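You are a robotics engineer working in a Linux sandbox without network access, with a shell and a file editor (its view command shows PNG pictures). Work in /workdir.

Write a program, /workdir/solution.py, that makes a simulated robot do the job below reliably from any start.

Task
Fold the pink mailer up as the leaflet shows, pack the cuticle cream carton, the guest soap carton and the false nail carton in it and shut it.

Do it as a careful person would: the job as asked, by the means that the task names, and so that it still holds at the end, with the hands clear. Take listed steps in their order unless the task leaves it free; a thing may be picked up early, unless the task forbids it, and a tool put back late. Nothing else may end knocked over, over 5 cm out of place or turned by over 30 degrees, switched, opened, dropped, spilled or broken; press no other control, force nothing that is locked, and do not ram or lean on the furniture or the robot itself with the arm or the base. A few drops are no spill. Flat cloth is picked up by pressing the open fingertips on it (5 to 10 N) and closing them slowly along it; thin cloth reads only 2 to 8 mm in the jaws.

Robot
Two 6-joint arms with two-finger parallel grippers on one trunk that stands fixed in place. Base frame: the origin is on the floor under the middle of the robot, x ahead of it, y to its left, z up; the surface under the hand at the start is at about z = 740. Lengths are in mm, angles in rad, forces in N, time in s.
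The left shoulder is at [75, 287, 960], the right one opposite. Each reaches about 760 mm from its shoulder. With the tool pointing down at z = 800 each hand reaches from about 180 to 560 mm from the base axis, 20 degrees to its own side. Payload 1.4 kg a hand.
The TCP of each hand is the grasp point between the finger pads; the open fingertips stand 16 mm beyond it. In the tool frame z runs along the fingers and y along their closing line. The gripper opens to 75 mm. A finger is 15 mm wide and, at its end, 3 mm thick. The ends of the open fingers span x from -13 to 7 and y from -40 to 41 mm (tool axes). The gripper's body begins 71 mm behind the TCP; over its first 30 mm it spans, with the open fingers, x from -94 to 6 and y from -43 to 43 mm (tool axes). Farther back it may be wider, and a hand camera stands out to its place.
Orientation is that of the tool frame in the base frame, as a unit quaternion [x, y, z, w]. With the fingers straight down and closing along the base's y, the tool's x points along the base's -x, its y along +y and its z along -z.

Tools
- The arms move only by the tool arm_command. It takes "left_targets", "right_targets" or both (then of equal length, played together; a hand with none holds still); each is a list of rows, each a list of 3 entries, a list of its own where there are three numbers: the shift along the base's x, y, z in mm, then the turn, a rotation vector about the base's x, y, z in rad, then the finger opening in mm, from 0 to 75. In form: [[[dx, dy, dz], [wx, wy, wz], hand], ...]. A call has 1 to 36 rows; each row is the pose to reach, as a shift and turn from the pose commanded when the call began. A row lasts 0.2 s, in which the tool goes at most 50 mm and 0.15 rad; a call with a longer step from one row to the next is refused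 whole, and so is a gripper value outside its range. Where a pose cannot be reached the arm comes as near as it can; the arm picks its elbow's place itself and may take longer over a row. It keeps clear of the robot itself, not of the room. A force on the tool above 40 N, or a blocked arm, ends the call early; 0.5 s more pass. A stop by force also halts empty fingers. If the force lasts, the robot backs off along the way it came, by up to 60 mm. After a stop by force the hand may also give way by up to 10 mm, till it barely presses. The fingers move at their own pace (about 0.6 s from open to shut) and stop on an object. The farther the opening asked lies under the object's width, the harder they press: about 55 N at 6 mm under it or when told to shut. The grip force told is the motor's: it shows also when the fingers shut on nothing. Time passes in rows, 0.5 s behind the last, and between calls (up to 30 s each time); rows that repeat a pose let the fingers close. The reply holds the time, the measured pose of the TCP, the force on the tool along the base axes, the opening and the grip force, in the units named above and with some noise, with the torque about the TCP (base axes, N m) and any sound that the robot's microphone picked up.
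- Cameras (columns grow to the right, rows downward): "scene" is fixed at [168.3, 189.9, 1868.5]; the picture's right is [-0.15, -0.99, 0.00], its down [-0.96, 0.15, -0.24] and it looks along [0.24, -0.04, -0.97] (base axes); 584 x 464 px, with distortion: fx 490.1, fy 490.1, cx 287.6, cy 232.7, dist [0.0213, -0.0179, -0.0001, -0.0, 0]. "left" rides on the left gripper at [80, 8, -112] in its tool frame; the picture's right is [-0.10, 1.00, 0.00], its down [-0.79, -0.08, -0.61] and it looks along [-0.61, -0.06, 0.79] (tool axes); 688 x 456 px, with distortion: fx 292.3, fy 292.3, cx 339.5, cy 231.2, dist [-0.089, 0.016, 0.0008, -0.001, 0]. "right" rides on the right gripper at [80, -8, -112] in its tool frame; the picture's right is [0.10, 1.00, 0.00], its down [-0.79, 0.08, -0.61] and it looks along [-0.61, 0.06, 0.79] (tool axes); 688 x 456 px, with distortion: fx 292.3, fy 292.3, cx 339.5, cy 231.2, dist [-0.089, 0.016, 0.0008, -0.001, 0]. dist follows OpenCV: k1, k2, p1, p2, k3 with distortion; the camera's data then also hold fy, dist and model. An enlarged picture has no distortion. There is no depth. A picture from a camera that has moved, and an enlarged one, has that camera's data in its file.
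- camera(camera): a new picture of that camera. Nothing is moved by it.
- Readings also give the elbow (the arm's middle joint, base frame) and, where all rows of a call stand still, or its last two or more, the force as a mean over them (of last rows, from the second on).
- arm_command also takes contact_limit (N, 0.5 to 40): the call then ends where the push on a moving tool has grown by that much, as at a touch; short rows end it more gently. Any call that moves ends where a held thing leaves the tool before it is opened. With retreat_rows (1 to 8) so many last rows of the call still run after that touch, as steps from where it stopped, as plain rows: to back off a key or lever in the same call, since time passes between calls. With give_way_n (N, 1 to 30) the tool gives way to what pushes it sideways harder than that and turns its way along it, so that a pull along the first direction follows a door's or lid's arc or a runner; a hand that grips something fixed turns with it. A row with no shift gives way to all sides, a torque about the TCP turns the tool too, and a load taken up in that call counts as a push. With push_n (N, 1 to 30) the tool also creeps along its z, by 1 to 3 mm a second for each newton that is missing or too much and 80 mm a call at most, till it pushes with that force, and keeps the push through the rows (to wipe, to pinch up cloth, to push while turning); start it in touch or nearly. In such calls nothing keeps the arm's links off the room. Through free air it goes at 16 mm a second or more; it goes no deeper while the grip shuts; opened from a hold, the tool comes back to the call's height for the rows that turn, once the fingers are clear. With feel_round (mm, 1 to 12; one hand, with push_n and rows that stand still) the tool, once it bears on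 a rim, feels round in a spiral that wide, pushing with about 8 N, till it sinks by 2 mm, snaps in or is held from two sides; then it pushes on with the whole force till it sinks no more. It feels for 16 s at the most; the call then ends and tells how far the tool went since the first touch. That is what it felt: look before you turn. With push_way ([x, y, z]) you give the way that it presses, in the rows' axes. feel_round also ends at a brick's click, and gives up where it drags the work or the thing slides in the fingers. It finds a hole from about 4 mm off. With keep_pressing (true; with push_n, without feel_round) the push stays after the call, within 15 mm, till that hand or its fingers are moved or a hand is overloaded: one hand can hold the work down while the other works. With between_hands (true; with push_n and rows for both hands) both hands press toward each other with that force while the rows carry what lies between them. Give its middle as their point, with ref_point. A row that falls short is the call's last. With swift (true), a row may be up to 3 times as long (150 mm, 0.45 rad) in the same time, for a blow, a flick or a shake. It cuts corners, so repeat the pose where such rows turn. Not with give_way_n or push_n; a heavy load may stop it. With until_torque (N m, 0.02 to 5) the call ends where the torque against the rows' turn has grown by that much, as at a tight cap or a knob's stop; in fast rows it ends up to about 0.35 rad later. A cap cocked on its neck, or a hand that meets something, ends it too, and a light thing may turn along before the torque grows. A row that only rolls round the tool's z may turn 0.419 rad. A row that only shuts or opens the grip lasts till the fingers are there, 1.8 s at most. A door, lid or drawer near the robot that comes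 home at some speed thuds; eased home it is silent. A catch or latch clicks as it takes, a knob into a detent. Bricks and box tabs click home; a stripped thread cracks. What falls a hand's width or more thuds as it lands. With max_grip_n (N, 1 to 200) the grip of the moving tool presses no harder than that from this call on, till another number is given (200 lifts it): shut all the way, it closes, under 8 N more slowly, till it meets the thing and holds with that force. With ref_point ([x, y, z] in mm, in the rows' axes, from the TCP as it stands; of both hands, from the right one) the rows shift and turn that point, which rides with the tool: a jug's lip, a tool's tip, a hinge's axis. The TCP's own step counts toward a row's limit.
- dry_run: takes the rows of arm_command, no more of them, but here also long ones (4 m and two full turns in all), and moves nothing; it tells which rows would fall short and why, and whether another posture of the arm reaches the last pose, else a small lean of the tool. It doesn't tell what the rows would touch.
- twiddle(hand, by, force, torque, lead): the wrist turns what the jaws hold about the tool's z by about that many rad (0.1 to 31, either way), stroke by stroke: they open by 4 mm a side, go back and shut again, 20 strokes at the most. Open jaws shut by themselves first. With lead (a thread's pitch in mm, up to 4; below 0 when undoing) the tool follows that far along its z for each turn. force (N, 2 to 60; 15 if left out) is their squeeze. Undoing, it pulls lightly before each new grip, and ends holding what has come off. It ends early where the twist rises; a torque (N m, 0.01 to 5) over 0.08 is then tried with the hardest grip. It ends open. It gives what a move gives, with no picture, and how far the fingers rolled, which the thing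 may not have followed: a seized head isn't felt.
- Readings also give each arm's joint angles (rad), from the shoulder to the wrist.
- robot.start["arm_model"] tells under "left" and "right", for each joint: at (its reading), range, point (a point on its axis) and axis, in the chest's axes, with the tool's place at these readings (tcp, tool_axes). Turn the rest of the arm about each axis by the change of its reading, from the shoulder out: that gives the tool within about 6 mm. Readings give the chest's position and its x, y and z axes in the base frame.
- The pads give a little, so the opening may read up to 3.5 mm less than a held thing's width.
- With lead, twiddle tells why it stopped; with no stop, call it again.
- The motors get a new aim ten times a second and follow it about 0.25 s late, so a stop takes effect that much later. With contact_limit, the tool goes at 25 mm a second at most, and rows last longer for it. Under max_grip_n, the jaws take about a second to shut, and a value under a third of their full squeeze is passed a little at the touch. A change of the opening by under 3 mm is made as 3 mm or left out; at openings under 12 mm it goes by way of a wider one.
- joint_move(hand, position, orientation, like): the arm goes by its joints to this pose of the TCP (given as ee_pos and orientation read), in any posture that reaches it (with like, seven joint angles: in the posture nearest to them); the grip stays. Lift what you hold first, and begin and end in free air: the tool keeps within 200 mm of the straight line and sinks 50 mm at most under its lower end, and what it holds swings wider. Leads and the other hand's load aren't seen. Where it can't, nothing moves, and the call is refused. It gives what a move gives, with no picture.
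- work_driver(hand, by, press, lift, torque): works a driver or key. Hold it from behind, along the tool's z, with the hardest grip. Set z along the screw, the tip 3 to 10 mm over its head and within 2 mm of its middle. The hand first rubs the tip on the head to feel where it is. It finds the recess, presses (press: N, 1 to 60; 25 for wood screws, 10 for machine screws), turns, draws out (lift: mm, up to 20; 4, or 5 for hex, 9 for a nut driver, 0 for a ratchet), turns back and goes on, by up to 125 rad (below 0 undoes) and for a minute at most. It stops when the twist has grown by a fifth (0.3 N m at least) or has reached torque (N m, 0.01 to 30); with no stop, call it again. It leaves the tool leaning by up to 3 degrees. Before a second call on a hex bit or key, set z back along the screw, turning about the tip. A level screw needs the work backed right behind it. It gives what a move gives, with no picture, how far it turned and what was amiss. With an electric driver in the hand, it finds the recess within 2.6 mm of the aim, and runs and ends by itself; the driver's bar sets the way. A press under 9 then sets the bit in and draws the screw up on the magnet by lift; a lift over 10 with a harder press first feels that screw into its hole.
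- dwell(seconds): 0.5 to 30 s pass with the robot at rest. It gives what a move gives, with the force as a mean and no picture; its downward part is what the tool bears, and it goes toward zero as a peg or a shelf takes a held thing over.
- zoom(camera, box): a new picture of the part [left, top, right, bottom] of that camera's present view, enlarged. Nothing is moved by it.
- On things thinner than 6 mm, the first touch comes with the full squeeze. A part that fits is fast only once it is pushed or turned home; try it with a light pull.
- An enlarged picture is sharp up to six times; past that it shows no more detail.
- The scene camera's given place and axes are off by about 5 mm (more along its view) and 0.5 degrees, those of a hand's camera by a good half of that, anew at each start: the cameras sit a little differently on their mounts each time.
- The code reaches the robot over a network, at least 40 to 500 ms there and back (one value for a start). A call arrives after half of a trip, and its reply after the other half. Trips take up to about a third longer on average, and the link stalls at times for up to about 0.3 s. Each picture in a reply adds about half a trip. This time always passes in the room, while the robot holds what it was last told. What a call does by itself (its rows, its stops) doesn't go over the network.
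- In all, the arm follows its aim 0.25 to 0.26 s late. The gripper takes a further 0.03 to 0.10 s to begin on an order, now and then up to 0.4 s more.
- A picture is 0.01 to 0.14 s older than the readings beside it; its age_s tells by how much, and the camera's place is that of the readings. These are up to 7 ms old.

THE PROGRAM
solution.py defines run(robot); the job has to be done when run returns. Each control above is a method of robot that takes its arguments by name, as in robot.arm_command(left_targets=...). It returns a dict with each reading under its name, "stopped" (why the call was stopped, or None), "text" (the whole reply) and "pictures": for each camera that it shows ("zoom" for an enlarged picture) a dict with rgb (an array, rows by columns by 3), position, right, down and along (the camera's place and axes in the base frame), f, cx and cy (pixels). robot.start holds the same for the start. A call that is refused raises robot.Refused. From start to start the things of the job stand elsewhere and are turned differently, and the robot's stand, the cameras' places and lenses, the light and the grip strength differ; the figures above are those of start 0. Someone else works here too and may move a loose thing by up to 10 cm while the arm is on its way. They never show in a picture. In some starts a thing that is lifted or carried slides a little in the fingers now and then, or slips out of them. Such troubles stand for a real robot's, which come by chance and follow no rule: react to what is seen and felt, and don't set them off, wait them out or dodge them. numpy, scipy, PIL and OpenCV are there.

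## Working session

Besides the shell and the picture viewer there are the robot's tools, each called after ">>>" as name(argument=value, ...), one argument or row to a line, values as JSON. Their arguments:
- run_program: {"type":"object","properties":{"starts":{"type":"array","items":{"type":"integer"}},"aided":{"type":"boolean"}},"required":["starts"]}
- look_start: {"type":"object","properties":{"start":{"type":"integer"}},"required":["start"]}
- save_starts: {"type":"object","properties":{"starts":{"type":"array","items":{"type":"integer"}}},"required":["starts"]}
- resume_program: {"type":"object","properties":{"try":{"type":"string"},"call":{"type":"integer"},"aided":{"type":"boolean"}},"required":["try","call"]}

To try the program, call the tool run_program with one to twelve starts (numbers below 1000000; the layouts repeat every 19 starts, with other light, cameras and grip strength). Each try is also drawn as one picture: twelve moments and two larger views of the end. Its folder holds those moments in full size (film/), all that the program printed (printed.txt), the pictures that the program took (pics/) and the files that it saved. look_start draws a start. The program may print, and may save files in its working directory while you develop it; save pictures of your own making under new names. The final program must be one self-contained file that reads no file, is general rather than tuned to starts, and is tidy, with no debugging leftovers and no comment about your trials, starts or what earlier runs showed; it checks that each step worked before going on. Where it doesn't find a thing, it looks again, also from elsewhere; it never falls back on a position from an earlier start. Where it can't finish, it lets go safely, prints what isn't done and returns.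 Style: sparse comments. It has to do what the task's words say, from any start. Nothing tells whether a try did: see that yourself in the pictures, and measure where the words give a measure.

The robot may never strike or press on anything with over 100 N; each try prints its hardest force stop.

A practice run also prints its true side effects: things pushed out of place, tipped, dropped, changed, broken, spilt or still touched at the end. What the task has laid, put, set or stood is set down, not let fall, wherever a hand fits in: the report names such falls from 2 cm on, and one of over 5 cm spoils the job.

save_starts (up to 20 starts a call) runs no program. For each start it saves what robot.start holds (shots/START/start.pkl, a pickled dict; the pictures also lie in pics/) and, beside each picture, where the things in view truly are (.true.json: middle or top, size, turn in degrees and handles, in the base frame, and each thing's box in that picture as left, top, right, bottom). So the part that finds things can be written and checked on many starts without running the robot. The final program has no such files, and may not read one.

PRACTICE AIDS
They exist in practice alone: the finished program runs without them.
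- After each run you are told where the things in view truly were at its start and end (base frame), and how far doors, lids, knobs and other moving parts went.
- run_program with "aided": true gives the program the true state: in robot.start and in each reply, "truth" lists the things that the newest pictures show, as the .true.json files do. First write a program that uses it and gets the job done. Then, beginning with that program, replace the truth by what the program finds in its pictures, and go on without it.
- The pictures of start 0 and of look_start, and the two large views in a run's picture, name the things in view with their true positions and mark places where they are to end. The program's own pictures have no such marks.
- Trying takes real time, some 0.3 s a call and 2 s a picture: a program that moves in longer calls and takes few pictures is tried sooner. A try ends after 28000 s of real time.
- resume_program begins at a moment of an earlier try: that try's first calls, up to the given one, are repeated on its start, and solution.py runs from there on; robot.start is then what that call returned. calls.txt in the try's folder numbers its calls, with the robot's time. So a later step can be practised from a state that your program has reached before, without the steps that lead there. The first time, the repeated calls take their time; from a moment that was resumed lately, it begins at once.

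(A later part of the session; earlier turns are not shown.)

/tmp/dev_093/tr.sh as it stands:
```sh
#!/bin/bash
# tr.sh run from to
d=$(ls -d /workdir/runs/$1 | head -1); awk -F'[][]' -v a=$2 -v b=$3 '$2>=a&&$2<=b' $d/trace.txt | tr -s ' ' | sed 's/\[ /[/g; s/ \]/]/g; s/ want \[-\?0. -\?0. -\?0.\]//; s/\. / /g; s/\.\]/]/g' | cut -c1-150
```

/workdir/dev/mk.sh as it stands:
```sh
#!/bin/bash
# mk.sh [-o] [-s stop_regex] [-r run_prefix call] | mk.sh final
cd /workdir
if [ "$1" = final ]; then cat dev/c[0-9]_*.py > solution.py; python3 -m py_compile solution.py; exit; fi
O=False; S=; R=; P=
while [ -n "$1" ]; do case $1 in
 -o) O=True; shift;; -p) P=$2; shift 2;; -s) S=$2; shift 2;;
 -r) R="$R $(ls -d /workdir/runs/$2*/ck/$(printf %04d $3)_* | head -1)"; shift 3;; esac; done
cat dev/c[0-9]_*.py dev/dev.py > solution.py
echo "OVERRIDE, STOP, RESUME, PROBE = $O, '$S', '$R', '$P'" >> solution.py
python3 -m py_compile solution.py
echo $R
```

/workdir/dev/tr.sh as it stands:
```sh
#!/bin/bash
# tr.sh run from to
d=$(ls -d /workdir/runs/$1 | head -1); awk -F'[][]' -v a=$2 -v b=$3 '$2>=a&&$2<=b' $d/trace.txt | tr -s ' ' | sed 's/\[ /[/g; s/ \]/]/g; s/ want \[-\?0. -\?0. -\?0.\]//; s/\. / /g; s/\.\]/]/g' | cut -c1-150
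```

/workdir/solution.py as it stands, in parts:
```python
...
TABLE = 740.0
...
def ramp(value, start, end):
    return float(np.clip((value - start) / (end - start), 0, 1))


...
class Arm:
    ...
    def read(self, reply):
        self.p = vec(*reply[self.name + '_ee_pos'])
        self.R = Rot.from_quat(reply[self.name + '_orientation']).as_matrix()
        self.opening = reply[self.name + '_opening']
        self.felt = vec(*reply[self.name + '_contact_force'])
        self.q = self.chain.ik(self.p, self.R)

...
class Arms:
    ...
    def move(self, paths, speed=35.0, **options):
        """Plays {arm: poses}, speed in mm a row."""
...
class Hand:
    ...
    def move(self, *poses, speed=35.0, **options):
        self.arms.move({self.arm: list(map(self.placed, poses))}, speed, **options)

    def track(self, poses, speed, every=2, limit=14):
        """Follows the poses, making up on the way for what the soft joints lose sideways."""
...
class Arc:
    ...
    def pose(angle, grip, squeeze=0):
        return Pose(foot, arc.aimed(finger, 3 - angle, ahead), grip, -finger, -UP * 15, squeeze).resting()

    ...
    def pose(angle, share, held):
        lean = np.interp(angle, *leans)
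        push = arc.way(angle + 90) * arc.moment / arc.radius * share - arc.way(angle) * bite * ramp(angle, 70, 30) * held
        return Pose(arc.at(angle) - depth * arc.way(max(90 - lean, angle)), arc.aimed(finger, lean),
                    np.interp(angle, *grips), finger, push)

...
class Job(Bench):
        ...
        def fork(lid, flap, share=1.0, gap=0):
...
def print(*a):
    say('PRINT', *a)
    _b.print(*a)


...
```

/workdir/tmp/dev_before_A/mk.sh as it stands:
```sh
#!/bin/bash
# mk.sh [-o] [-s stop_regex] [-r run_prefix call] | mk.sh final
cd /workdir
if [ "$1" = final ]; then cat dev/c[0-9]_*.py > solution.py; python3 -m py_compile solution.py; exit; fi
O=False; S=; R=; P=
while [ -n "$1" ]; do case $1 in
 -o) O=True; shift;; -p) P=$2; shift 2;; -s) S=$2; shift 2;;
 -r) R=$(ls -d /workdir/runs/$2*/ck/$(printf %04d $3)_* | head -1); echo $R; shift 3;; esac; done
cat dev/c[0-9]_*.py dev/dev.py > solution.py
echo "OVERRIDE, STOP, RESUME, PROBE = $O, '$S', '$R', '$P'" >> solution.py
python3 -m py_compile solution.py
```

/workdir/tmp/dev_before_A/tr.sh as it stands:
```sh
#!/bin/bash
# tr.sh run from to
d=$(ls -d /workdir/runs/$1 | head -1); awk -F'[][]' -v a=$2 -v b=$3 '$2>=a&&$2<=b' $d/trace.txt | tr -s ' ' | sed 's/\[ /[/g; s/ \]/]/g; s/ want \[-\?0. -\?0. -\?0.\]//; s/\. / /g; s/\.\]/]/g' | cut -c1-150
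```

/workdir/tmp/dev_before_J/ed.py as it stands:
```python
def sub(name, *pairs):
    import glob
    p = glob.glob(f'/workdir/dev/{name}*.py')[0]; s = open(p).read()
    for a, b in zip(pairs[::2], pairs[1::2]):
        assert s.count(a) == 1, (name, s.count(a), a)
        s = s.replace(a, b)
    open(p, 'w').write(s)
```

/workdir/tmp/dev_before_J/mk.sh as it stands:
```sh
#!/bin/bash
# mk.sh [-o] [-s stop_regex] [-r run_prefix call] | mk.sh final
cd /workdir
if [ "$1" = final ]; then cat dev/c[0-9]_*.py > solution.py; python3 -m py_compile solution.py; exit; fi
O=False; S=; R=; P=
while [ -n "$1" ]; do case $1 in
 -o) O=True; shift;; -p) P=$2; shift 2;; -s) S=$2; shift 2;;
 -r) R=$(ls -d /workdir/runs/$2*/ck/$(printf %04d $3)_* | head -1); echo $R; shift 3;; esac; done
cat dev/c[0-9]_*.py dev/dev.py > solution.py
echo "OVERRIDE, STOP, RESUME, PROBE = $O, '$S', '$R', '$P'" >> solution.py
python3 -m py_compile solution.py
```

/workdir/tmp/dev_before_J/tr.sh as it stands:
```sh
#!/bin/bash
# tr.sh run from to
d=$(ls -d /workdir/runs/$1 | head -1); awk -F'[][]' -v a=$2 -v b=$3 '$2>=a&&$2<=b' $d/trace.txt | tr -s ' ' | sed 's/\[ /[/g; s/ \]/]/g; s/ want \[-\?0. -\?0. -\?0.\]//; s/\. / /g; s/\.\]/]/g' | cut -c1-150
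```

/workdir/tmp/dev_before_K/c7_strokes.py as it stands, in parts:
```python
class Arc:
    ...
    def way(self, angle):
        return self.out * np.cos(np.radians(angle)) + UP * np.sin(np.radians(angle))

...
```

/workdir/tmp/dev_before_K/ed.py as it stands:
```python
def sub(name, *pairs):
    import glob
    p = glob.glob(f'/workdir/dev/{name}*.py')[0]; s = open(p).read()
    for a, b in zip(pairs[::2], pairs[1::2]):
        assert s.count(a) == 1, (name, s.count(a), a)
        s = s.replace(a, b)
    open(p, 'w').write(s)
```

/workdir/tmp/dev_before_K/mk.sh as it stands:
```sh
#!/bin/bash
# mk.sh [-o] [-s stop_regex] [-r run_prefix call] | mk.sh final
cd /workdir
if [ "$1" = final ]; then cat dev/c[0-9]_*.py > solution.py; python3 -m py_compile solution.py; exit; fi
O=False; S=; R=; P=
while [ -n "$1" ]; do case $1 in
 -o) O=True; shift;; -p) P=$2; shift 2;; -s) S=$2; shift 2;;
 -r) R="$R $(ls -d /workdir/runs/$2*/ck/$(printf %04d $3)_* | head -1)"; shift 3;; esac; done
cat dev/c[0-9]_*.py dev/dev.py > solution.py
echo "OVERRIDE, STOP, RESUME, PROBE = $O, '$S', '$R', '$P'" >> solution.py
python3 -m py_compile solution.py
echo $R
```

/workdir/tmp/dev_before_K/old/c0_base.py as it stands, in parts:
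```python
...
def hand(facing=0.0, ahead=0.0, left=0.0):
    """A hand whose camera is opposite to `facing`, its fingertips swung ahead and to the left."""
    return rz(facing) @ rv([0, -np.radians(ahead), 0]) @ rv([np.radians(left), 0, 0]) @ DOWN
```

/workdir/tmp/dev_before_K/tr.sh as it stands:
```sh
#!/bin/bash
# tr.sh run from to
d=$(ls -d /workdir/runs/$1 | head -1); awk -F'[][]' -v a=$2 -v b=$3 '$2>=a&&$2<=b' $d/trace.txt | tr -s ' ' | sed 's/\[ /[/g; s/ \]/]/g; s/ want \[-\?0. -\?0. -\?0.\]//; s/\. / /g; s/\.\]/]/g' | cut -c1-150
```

```bash
cd /workdir; awk '/== lock_side_1/{f=1} f' runs/106_start60/log.txt | sed -E 's/ +/ /g; s/ [0-9.]+s \[[^]]*\]//; s/ cpu=.*//' | cut -c1-150 | tail -62
```

```text
[470] == lock_side_1 t=795
[474] obs l+s 0.86 d(8,-10,-0.7)
[485] roll_side<lock_side stopped in row 4 (left hand): the held thing left the tool; the comman
[500] seat_side<lock_side heard: click
[505] obs l+s 0.71 d(8,-10,-0.1) outerL=85~1/90! topL=98~3/95! innerL=87~3
[505] == tuck_ear_-1_front t=853
[505] carry [404. 220. 28.]
[508] obs l+s 0.72 d(8,-9,-0.1) outerL=90~0/90 topL=94~0/95
[531] obs s 0.69 d(7,-10,-0.3)
[534] obs r+s 0.80 d(7,-10,-0.2)
[558] obs r+s 0.66 d(8,-10,-0.9) flap=20~1 fearR=94~1/90!
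[558] == tuck_ear_-1_back t=930
[558] carry [361. 230. 15.]
[569] obs s 0.59 d(7,-10,-0.9) lid=-3~0/-0! flap=13~9/-0! fearR=93~1/90!
[572] obs r+s 0.60 d(8,-10,-0.9)
[595] obs r+s 0.67 d(7,-10,-0.9) fearR=86~1/83 bearR=91~1/90
[595] == peel_side_-1 t=988
[598] obs r+s 0.69 d(7,-10,-1.0) wingL=4~1/1
[623] obs r+s 0.67 d(7,-9,-1.0) innerR=7~1
[623] == raise_side_-1 t=1035
[626] obs r+s 0.74 d(7,-9,-1.1) flap=5~1
[647] obs r+s 0.67 d(7,-10,-0.7) flap=12~7 innerR=10~3
[647] == peel_side_-1 t=1072
[652] obs r+s 0.70 d(7,-10,-0.7)
[675] obs r+s 0.67 d(7,-10,-0.5) flap=15~5 innerR=14~2
[675] == raise_side_-1 t=1121
[678] obs r+s 0.74 d(7,-10,-0.6) flap=3~1
[697] obs r+s 0.70 d(7,-10,-0.5) fearR=91~1/89 outerR=38~0 topR=10~2/2! innerR=15~2/21!
[697] == lock_side_-1 t=1157
[700] obs r+s 0.79 d(6,-9,-0.5) topR=8~2/2! innerR=16~2/21!
[712] roll_side<lock_side stopped in row 4 (right hand): the held thing left the tool; the comma
[734] obs r+s 0.67 d(8,-10,-0.7) outerR=47~0 topR=49~2/34! innerR=54~3/70!
[734] == lock_side_-1 t=1219
[737] obs r+s 0.78 d(8,-10,-0.7) topR=47~2/34! innerR=56~2/70!
[768] obs r+s 0.69 d(8,-10,-0.8) topR=47~2/33! innerR=54~3/69!
[768] == lock_side_-1 t=1276
[771] obs r+s 0.77 d(8,-10,-0.8) topR=47~2/33! innerR=55~2/69!
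[800] obs r+s 0.71 d(7,-10,-0.8) outerR=51~0 topR=32~3/33 innerR=72~3/72
[800] == lock_side_-1 t=1331
[803] obs r+s 0.71 d(7,-10,-0.7) topR=37~3/33! innerR=69~3/72
[814] roll_side<lock_side stopped in row 6 (right hand): the held thing left the tool; the comma
[815] take_up<roll_side stopped in row 1 (right hand): the held thing left the tool; the comma
[839] obs r+s 0.74 d(8,-10,-0.7) innerR=68~3/72!
[839] == lock_side_-1 t=1395
[843] obs r+s 0.80 d(8,-10,-0.6) topR=38~2/34! innerR=68~3/72!
[852] roll_side<lock_side stopped in row 6 (right hand): the held thing left the tool; the comma
[875] obs r+s 0.74 d(7,-10,-0.4) topR=37~3/34! innerR=68~3/72!
[875] == lock_side_-1 t=1455
[878] obs r+s 0.81 d(7,-9,-0.4) topR=39~2/34! innerR=67~3/72!
[887] roll_side<lock_side stopped in row 6 (right hand): the held thing left the tool; the comma
[910] obs r+s 0.73 d(7,-9,-0.6) innerR=69~3/72!
[910] == lock_side_-1 t=1516
[910] PRINT Stopped: lock side has failed six times. Not done: folding the right side; packing the cuticle cream carton; packing the guest soap carton
[915] END t=1534
```

```bash
cd /workdir; grep cal runs/106_start60/log.txt | grep stretch | cut -c1-140; bash dev/tr.sh 106_start60 704 732 | cut -c1-135; echo; bash dev/tr.sh 106_start60 880 900 | cut -c1-135; echo; grep -E 'roll_side|seat_side' runs/106_start58/trace.txt | grep ' r tip' | cut -c1-135 | sed -E 's/ +/ /g' | head -22; echo; awk '/== lock_side_-1/{f=1} /== pack_0/{f=0} f' runs/106_start55/log.txt | sed -E 's/ +/ /g; s/ [0-9.]+s \[[^]]*\]//; s/ cpu=.*//' | cut -c1-130
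```

```text
[125]   cal left [-0.4  0.6  0.1  1.6  1.  -2.5] [ 14.1 -10.6  -0.4] stretch -0.0 1.0
[125]   cal right [-0.6 -0.2  0.5 -0.6  0.2  1.1] [-5.2 -3.1 -1.5] stretch 3.0 3.2
[704] settle<approach r tip [-11.2 -196.5 79.7] err [0.8 -0.7 0.1] F [-2.8 -1.1 1.8] g 30.2 
[705] roll_side<lock_side r tip [-9.7 -162.3 58.7] err [2.3 0.5 1.1] F [-2.3 -1.1 3.3] g 30.2 
[706] settle<roll_side r tip [-10.5 -162.8 57.5] err [1.5 0 -0.1] F [0.3 0 2.1] g 30.2 
[707] settle<roll_side r tip [-12.5 -162.7 55.9] err [-0.5 0.1 -1.7] F [1.5 0.6 0.9] g 30.2 
[708] settle<roll_side r tip [-10.3 -163.3 57.3] err [1.7 -0.5 -0.3] F [-0.5 -1.1 -2.5] g 30.2 
[709] roll_side<lock_side r tip [-13.2 -79 90.4] err [-1.2 3 5.7] want [0 1.8 -0.3] F [-3.2 -1.7 2.7] g 30.2 
[710] roll_side<lock_side r tip [-12.4 -67.7 80.4] err [-0.4 2.8 3.7] want [0 3.5 -5] F [-0.4 -4.2 4.9] g 28.8 
[711] roll_side<lock_side r tip [-11.8 -60.5 60] err [0.2 3.4 2.3] want [0 2.5 -5.5] F [-1.9 -4.5 4] g 28.4 
[712] roll_side<lock_side r tip [-9.7 -63 44] err [2.3 2.9 6.4] want [-0 4 -3] F [0.1 -2 1.6] g 24.5 stopped in row 4 (right hand): the
[713] take_up<roll_side l tip [-23.6 84.9 33] err [-1.1 0.6 -0.7] want [0 0 -20] F [1 1.8 17.4] g 9.0 
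[714] roll_side<lock_side r tip [-11.5 -61.2 41.6] err [0.5 4.8 4.1] want [-0 4 -3] F [-1.6 -3.8 5.5] g 24.5 
[715] roll_side<lock_side r tip [-12.7 -70.3 31.2] err [-0.7 5 2.3] want [0 6 -2] F [2.8 -1.4 5.9] g 15.8 
[716] seat_side<lock_side r tip [-12.3 -75.1 18.6] err [-0.3 4.9 1.6] F [0 -1 3.2] g 29.2 
[717] settle<seat_side r tip [-11.7 -76.8 17.2] err [0.3 3.2 0.2] F [-0 0.6 1.8] g 29.2 
[718] settle<seat_side r tip [-11.4 -76.9 16.7] err [0.6 3.1 -0.3] F [-3.5 -3.3 1.7] g 29.2 
[719] settle<seat_side r tip [-11.4 -78.8 16.1] err [0.6 1.2 -0.9] F [0.6 2 0.7] g 29.2 
[720] seat_side<lock_side r tip [-12.2 -85.8 13.6] err [-0.2 -0.8 -3.4] F [5 6.8 -0.2] g 8.3 
[721] seat_side<lock_side r tip [-15.3 -89.3 7.6] err [-3.3 -4.3 -5.4] want [-0 -3 -24] F [0.4 3.9 29.9] g 8.3 
[722] seat_side<lock_side r tip [-13.4 -89.4 11.1] err [-1.4 -4.4 1.1] want [-0 -3 -12.8] F [-2.1 1.5 22.9] g 8.6 
[723] seat_side<lock_side r tip [-12.7 -90 10.8] err [0.7 -0.6 -0.3] F [1.4 1.4 -0.2] g 30.6 
[724] seat_side<lock_side r tip [-4.9 -80.9 77.5] err [-2.9 -8.9 -6.5] F [3.5 3 -0.9] g 0.0 
[725] seat_side<lock_side r tip [-4.7 -78.6 70.2] err [-2.7 -6.6 -2.8] F [-3.9 -2 2] g 0.0 
[726] settle<seat_side r tip [-4.3 -74.9 70.5] err [-2.3 -2.9 -2.5] F [-1.3 -1.2 2.2] g 0.0 
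[727] settle<seat_side r tip [-3.2 -73 72.3] err [-1.2 -1 -0.7] F [-2.9 -2.6 0.6] g 0.0 
[728] settle<seat_side r tip [-1.2 -72.1 73] err [0.8 -0.1 -0] F [-3.2 -3.2 0.8] g 0.0 
[729] seat_side<lock_side r tip [-0.6 -70.2 68.2] err [1.4 1.8 2.2] want [0 0 -10] F [-1.9 -3.1 14.9] g 0.0 
[730] seat_side<lock_side r tip [-2.4 -70.8 63.8] err [-0.4 1.2 -0.2] want [0 0 -19] F [-4.4 -5.7 24.5] g 0.0 
[731] seat_side<lock_side r tip [2.1 -64.9 89.1] err [4.1 7.1 5.1] F [-5.5 -5.3 -0.3] g 0.0 
[732] go<survey r tip [-48.1 -107.7 113.7] err [-3.1 -7.7 -6.3] F [1 1.2 -1.1] g 0.0 

[880] settle<approach r tip [-12.5 -158.4 86.7] err [-0.5 -0.3 -0.4] F [1.6 0.9 -2] g 31.0 
[881] roll_side<lock_side r tip [-12.7 -122.1 68.4] err [-0.7 3 3.2] F [-3.2 -1.7 1.9] g 31.0 
[882] settle<roll_side r tip [-11.3 -123.9 67.9] err [0.7 1.3 2.7] F [0.7 1 1.3] g 31.0 
[883] settle<roll_side r tip [-9.7 -125.2 68] err [2.3 -0 2.8] F [-2.5 -1.1 1.2] g 31.0 
[884] settle<roll_side r tip [-12.5 -124.4 65.1] err [-0.5 0.7 -0.1] F [-0.6 -1 1.8] g 31.0 
[885] roll_side<lock_side r tip [-12.8 -70.8 65.5] err [-0.8 -0.2 -0.3] want [-0 1.8 -0.3] F [-5.5 -7.8 5] g 29.2 
[886] roll_side<lock_side r tip [-15.7 -70.9 57] err [-3.7 -1.3 -6.6] want [-0 3.5 -5] F [0 -0.6 -0.1] g 29.5 
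[887] roll_side<lock_side r tip [-14.8 -73.7 46.2] err [-2.8 2.2 -0.1] want [0 2.5 -5.5] F [-1.8 -1.7 3.6] g 15.1 stopped in row 6 (rig
[888] take_up<roll_side l tip [-23.2 85.2 32.3] err [-0.4 1.4 -0.1] want [0 0 -20] F [-2.1 0.3 9.8] g 9.0 
[889] roll_side<lock_side r tip [-15.4 -73.6 44.7] err [-3.4 2.4 -1.6] want [0 2.5 -5.5] F [-0.3 -0.8 5.1] g 15.1 
[890] roll_side<lock_side r tip [-14.7 -60.6 37.6] err [-2.7 5.3 0.1] want [0 4 -3] F [-4.2 -7 3.3] g 25.6 
[891] roll_side<lock_side r tip [-14.9 -70.2 28.2] err [-2.9 5.1 -0.6] want [0 6 -2] F [3.5 -0.8 3.7] g 14.0 
[892] seat_side<lock_side r tip [-12.8 -75.7 17.9] err [-0.8 4.3 0.9] F [-0.6 -0.4 1.8] g 28.8 
[893] settle<seat_side r tip [-10.8 -75.9 16.1] err [1.2 4.1 -0.9] F [-4.6 -5 0.8] g 28.8 
[894] settle<seat_side r tip [-10.2 -78 16.5] err [1.8 2 -0.5] F [1.3 2.8 -0.4] g 28.8 
[895] settle<seat_side r tip [-12.7 -81.9 13] err [-0.7 -1.9 -4] F [4.5 4.2 -1.5] g 28.8 
[896] seat_side<lock_side r tip [-13.9 -85.3 13.7] err [-1.9 -0.3 -3.3] F [-0.4 2.9 0.1] g 8.3 
[897] seat_side<lock_side r tip [-16.9 -89 7.8] err [-4.9 -4 -5.2] want [-0 -3 -24] F [1.6 5.1 27.4] g 8.3 
[898] seat_side<lock_side r tip [-14.1 -87.4 12.3] err [-2.1 -2.4 2.3] want [-0 -3 -12.8] F [-5 0.4 22.3] g 8.3 
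[899] seat_side<lock_side r tip [-14.7 -89.6 12.7] err [-0.6 -2.2 0.4] F [-0.6 -0.6 -1.9] g 30.6 
[900] seat_side<lock_side r tip [-6 -82.8 79] err [-4 -10.8 -5] F [4.8 2.3 -2.3] g 0.0 

[646] approach<roll_side r tip [ -12.3 -197.1 78.8] err [-0.3 -2.3 -2.8] want [0. 0. 0.] F [0.2 0.4 0.9] g 30.3 
[650] roll_side<lock_side r tip [ -12.4 -160.8 62.2] err [-0.4 1. 2.5] want [0. 0. 0.] F [-3.5 -1.7 0.9] g 30.3 
[651] settle<roll_side r tip [ -10.6 -161.2 61.2] err [1.4 0.5 1.6] want [0. 0. 0.] F [-2. -0.2 1.9] g 30.3 
[652] settle<roll_side r tip [ -10.9 -161.2 59.5] err [ 1.1 0.6 -0.1] want [0. 0. 0.] F [-1.1 -0.6 1.3] g 30.3 
[653] settle<roll_side r tip [ -11.5 -162.5 58.7] err [ 0.5 -0.8 -0.9] want [0. 0. 0.] F [ 1.2 -0.2 0.9] g 30.3 
[654] roll_side<lock_side r tip [-13.8 -85.7 88.7] err [-1.8 -0.1 3. ] want [-0. 1.8 -0.3] F [-2. -1.8 1.9] g 30.0 
[655] roll_side<lock_side r tip [-14.2 -67.1 76.9] err [-2.2 3.5 0.2] want [-0. 3.5 -5. ] F [-0.6 -0.4 0.8] g 29.6 
[656] roll_side<lock_side r tip [-13.2 -60.2 57.4] err [-1.2 3.7 -0.4] want [ 0. 2.5 -5.5] F [ 0.9 -0.2 4.7] g 28.9 
[657] roll_side<lock_side r tip [-14.1 -62.3 51.6] err [-2.1 3.6 14.1] want [-0. 4. -3.] F [-0.5 0.2 1.2] g 28.9 stopped in row 1 
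[659] roll_side<lock_side r tip [-13.7 -60.4 39.8] err [-1.7 5.5 2.2] want [-0. 4. -3.] F [-4.8 -7.8 6.4] g 25.5 
[660] roll_side<lock_side r tip [-13.9 -68.6 36.4] err [-1.9 6.7 7.6] want [ 0. 6. -2.] F [-2.4 -1.7 15.8] g 18.1 
[661] seat_side<lock_side r tip [-11.6 -74.7 18.6] err [0.4 5.3 1.6] want [0. 0. 0.] F [-0.1 1. 2.7] g 29.2 
[662] settle<seat_side r tip [-11.9 -76.8 16.1] err [ 0.1 3.2 -0.9] want [0. 0. 0.] F [0.9 1.4 2.1] g 29.2 
[663] settle<seat_side r tip [-11. -77.1 16.5] err [ 1. 2.9 -0.5] want [0. 0. 0.] F [-5. -3. 0.9] g 29.2 
[664] settle<seat_side r tip [-10.6 -77.7 15.7] err [ 1.4 2.3 -1.3] want [0. 0. 0.] F [3.9 5.3 0.4] g 29.2 
[665] seat_side<lock_side r tip [-12. -85.6 16.8] err [ 0. -0.6 -0.2] want [0. 0. 0.] F [3.8 6.9 0.4] g 8.9 
[666] seat_side<lock_side r tip [-15.4 -88.4 10.1] err [-3.4 -3.4 -2.9] want [ -0. -3. -24.] F [-6.9 0.5 32.1] g 8.9 
[667] seat_side<lock_side r tip [-13.6 -88.4 13.1] err [-1.6 -3.4 3.1] want [ -0. -3. -12.8] F [-3.5 3.6 25.3] g 8.9 
[668] seat_side<lock_side r tip [-15.6 -94. 13.3] err [-2. -5.6 0.2] want [0. 0. 0.] F [-2.9 -2.5 0.3] g 30.0 
[669] seat_side<lock_side r tip [ -4.7 -82.7 80.4] err [ -2.7 -10.7 -3.6] want [0. 0. 0.] F [ 3.9 2.1 -1.6] g 0.0 
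[670] seat_side<lock_side r tip [ -5.1 -81. 70.8] err [-3.1 -9. -2.2] want [0. 0. 0.] F [-3.4 -2.4 0.4] g 0.0 
[671] settle<seat_side r tip [ -3.6 -75.2 72.1] err [-1.6 -3.2 -0.9] want [0. 0. 0.] F [-1.5 -1.5 1.6] g 0.0 

[767] == lock_side_-1 t=1215
[770] obs r+s 0.84 d(-5,-7,-0.0)
[802] obs r+s 0.84 d(-3,-6,-0.4) outerR=52~0/51 topR=45~3/49! innerR=70~3/65!
[802] == lock_side_-1 t=1272
[806] obs r+s 0.85 d(-4,-6,-0.4) topR=46~3/49! innerR=69~3/65!
[829] seat_side<lock_side heard: click
[834] obs r+s 0.87 d(-3,-5,0.1) outerR=90~0/90 topR=94~5/95 innerR=86~5/85
[837] obs r+s 0.78 d(-4,-6,0.0)
```

```bash
cd /workdir; awk 'length>120{print FILENAME": "FNR": "length}' dev/c[0-9]_*.py; bash dev/mk.sh final; python3 -m pyflakes solution.py 2>&1 | head; grep -nE 'open\(|pickle|truth|TRUTH|#' solution.py; sed -n 1,84p dev/c2_blank.py | head -30; for f in dev/c[0-9]_*.py; do tail -c 3 $f | od -c | head -1; head -c 3 $f | od -c | head -1; done | paste - - | cut -c1-80
```

```text
dev/c4_room.py: 37: 124
dev/c6_bench.py: 327: 123
dev/c7_strokes.py: 41: 121
dev/c8_job.py: 476: 121
python3.13: No module named pyflakes
460:    # Hue, its tolerance and the least chroma.
def panels():
    """Name, parent, hinge and outline of each panel as it lies flat, and which of its sides are cut edges.

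    The mailer's x runs from the floor's middle toward the lid, its y to the left. The floor may tip up at the front.
    """
    def mirrored(half):
        return half + [(x, -y) for x, y in half[::-1]]

    out = [('floor', None, (51.5, 0), (0, 1), mirrored([(-51.5, 88.3), (51.5, 88.3)]), ()),
           ('front', 'floor', (-51.5, 0), (0, 1), mirrored([(-113.6, 85), (-51.5, 85)]), (3,)),
           ('back', 'floor', (51.5, 0), (0, -1), mirrored([(51.5, 85), (114.7, 85)]), ()),
           ('lid', 'back', (114.7, 0), (0, -1), mirrored([(114.7, 77), (214.2, 77)]), ()),
           ('flap', 'lid', (214.2, 0), (0, -1),
            mirrored([(214.2, 71.8), (250, 71.8), (257, 70), (263, 66), (268, 59), (270.5, 50)]), range(11))]
    ear = [(54.5, 85), (53.5, 127.5), (57.5, 131), (96, 131), (110.4, 105.7), (112, 85)]
    wing = [(117.5, 77), (119.5, 86), (123.5, 95), (132, 107.5), (144, 119), (159.5, 130), (187.5, 130), (207.5, 77)]
    for s, side in SIDE.items():
        for name, parent, hinge, outline, cut in (
                ('fear', 'front', 85, [(-x, y) for x, y in ear], range(5)),
                ('bear', 'back', 85, ear, range(5)),
                ('wing', 'lid', 77, wing, range(7)),
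                ('outer', 'floor', 88.3, [(-52.5, 88.3), (-52.5, 151.4), (52.5, 151.4), (52.5, 88.3)], (0, 2)),
                ('top', 'outer' + side, 151.4, [(-48.6, 151.4), (-48.6, 158), (48.6, 158), (48.6, 151.4)], (0, 2)),
                ('inner', 'top' + side, 158, [(-48.5, 158), (-45.3, 218.4), (45.3, 218.4), (48.5, 158)], range(3))):
            out.append((name + side, parent, (0, s * hinge), (s, 0), [(x, s * y) for x, y in outline], cut))
    return out


class Blank:
    """The mailer as stiff panels on hinges, with points along its cut edges and creases."""
0000000  \n  \n  \n	0000000   "   "   "
0000000  \n  \n  \n	0000000   c   l   a
0000000  \n  \n  \n	0000000   d   e   f
0000000  \n  \n  \n	0000000   c   l   a
0000000  \n  \n  \n	0000000   d   e   f
0000000  \n  \n  \n	0000000   c   l   a
0000000  \n  \n  \n	0000000   c   l   a
0000000  \n  \n  \n	0000000   c   l   a
0000000   (   )  \n	0000000   c   l   a
```

```bash
cd /workdir/dev; cat > /tmp/e3.py <<'E'
from ed import sub
sub('c4', """        ground = TABLE + np.interp(cdist(points[:, :2], self.cartons).min(1), (50, 110), (23, 0)) if self.cartons else TABLE
""", """        ground = TABLE + np.interp(cdist(points[:, :2], self.cartons).min(1, initial=999), (50, 110), (23, 0))
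""", """        self.cartons = [carton.p[:2] for carton in self.bench.cartons if carton.p is not None]
""", """        self.cartons = np.reshape([carton.p[:2] for carton in self.bench.cartons if carton.p is not None], (-1, 2))
""")
sub('c6', '''"""Has the left hand hold the mailer at a site by its finished wall, or by the front once the wing is over that."""''',
 '''"""Has the left hand hold the mailer at a site by its finished wall, or by the front if the wing is folded."""''')
sub('c7', """        hand.move(*(pose(max(a, 0), span, 20) for a in np.linspace(-1.5, 5, 13)), pose(lift, span, 20), speed=6, **push)
""", """        hand.move(*(pose(max(a, 0), span, 20) for a in (*np.linspace(-1.5, 5, 13), lift)), speed=6, **push)
""")
sub('c8', """            hand.track([fork(lid + k * max(-lid, 0), flap + k * (112 - flap), k, 4) for k in np.linspace(0.15, 1, 6)], 8)
""", """            rise = max(-lid, 0)
            hand.track([fork(lid + k * rise, flap + k * (112 - flap), k, 4) for k in np.linspace(0.15, 1, 6)], 8)
""")
E
PYTHONPATH=. python3 /tmp/e3.py; cd ..; awk 'length>120{print FILENAME": "FNR": "length}' dev/c[0-9]_*.py; bash dev/mk.sh final; python3 - <<'E'
import ast,re,collections
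src=open('/workdir/solution.py').read(); t=ast.parse(src)
words=collections.Counter(re.findall(r'\w+',src))
names=[n.name for n in ast.walk(t) if isinstance(n,(ast.FunctionDef,ast.ClassDef))]+[a.asname or a.name for n in ast.walk(t) if isinstance(n,(ast.Import,ast.ImportFrom)) for a in n.names]
print('unused',[n for n in names if words[n]<2])
for f in ast.walk(t):
    if isinstance(f,ast.FunctionDef):
        st={n.id for n in ast.walk(f) if isinstance(n,ast.Name) and isinstance(n.ctx,ast.Store)}|{a.arg for a in f.args.args}
        ld={n.id for n in ast.walk(f) if isinstance(n,ast.Name) and isinstance(n.ctx,ast.Load)}
        u=st-ld-{'_','self'}
        if u: print(f.name,u)
E
timeout 100 python3 tmp/dry.py 3 | cut -c1-120
```

```text
dev/c7_strokes.py: 41: 121
unused ['run', '__getitem__']
== start 3
   swivel -37.0 [409. 297.] -> [369. 276. -15.]
   drag [-18. -16.] -> [350. 260. -15.]
calls 539 rows 3833 24s {('tuck_ear', 'left'): array([-8.24, 99.  ]), ('peel_side', 'left'): array([-6.94, 66.21]), ('ra
```

```bash
cd /workdir; sed -n 41p dev/c7_strokes.py; cd dev; PYTHONPATH=. python3 - <<'E'
from ed import sub
sub('c7', """        push = arc.way(angle + 90) * arc.moment / arc.radius * share - arc.way(angle) * bite * ramp(angle, 70, 30) * held
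""", """        push = arc.way(angle + 90) * arc.moment / arc.radius * share
        push -= arc.way(angle) * bite * ramp(angle, 70, 30) * held
""")
E
cd ..; bash dev/mk.sh final; awk 'length>120' solution.py; cp solution.py tmp/final_107.py; wc -l solution.py
```

```text
        push = arc.way(angle + 90) * arc.moment / arc.radius * share - arc.way(angle) * bite * ramp(angle, 70, 30) * held
2005 solution.py
```

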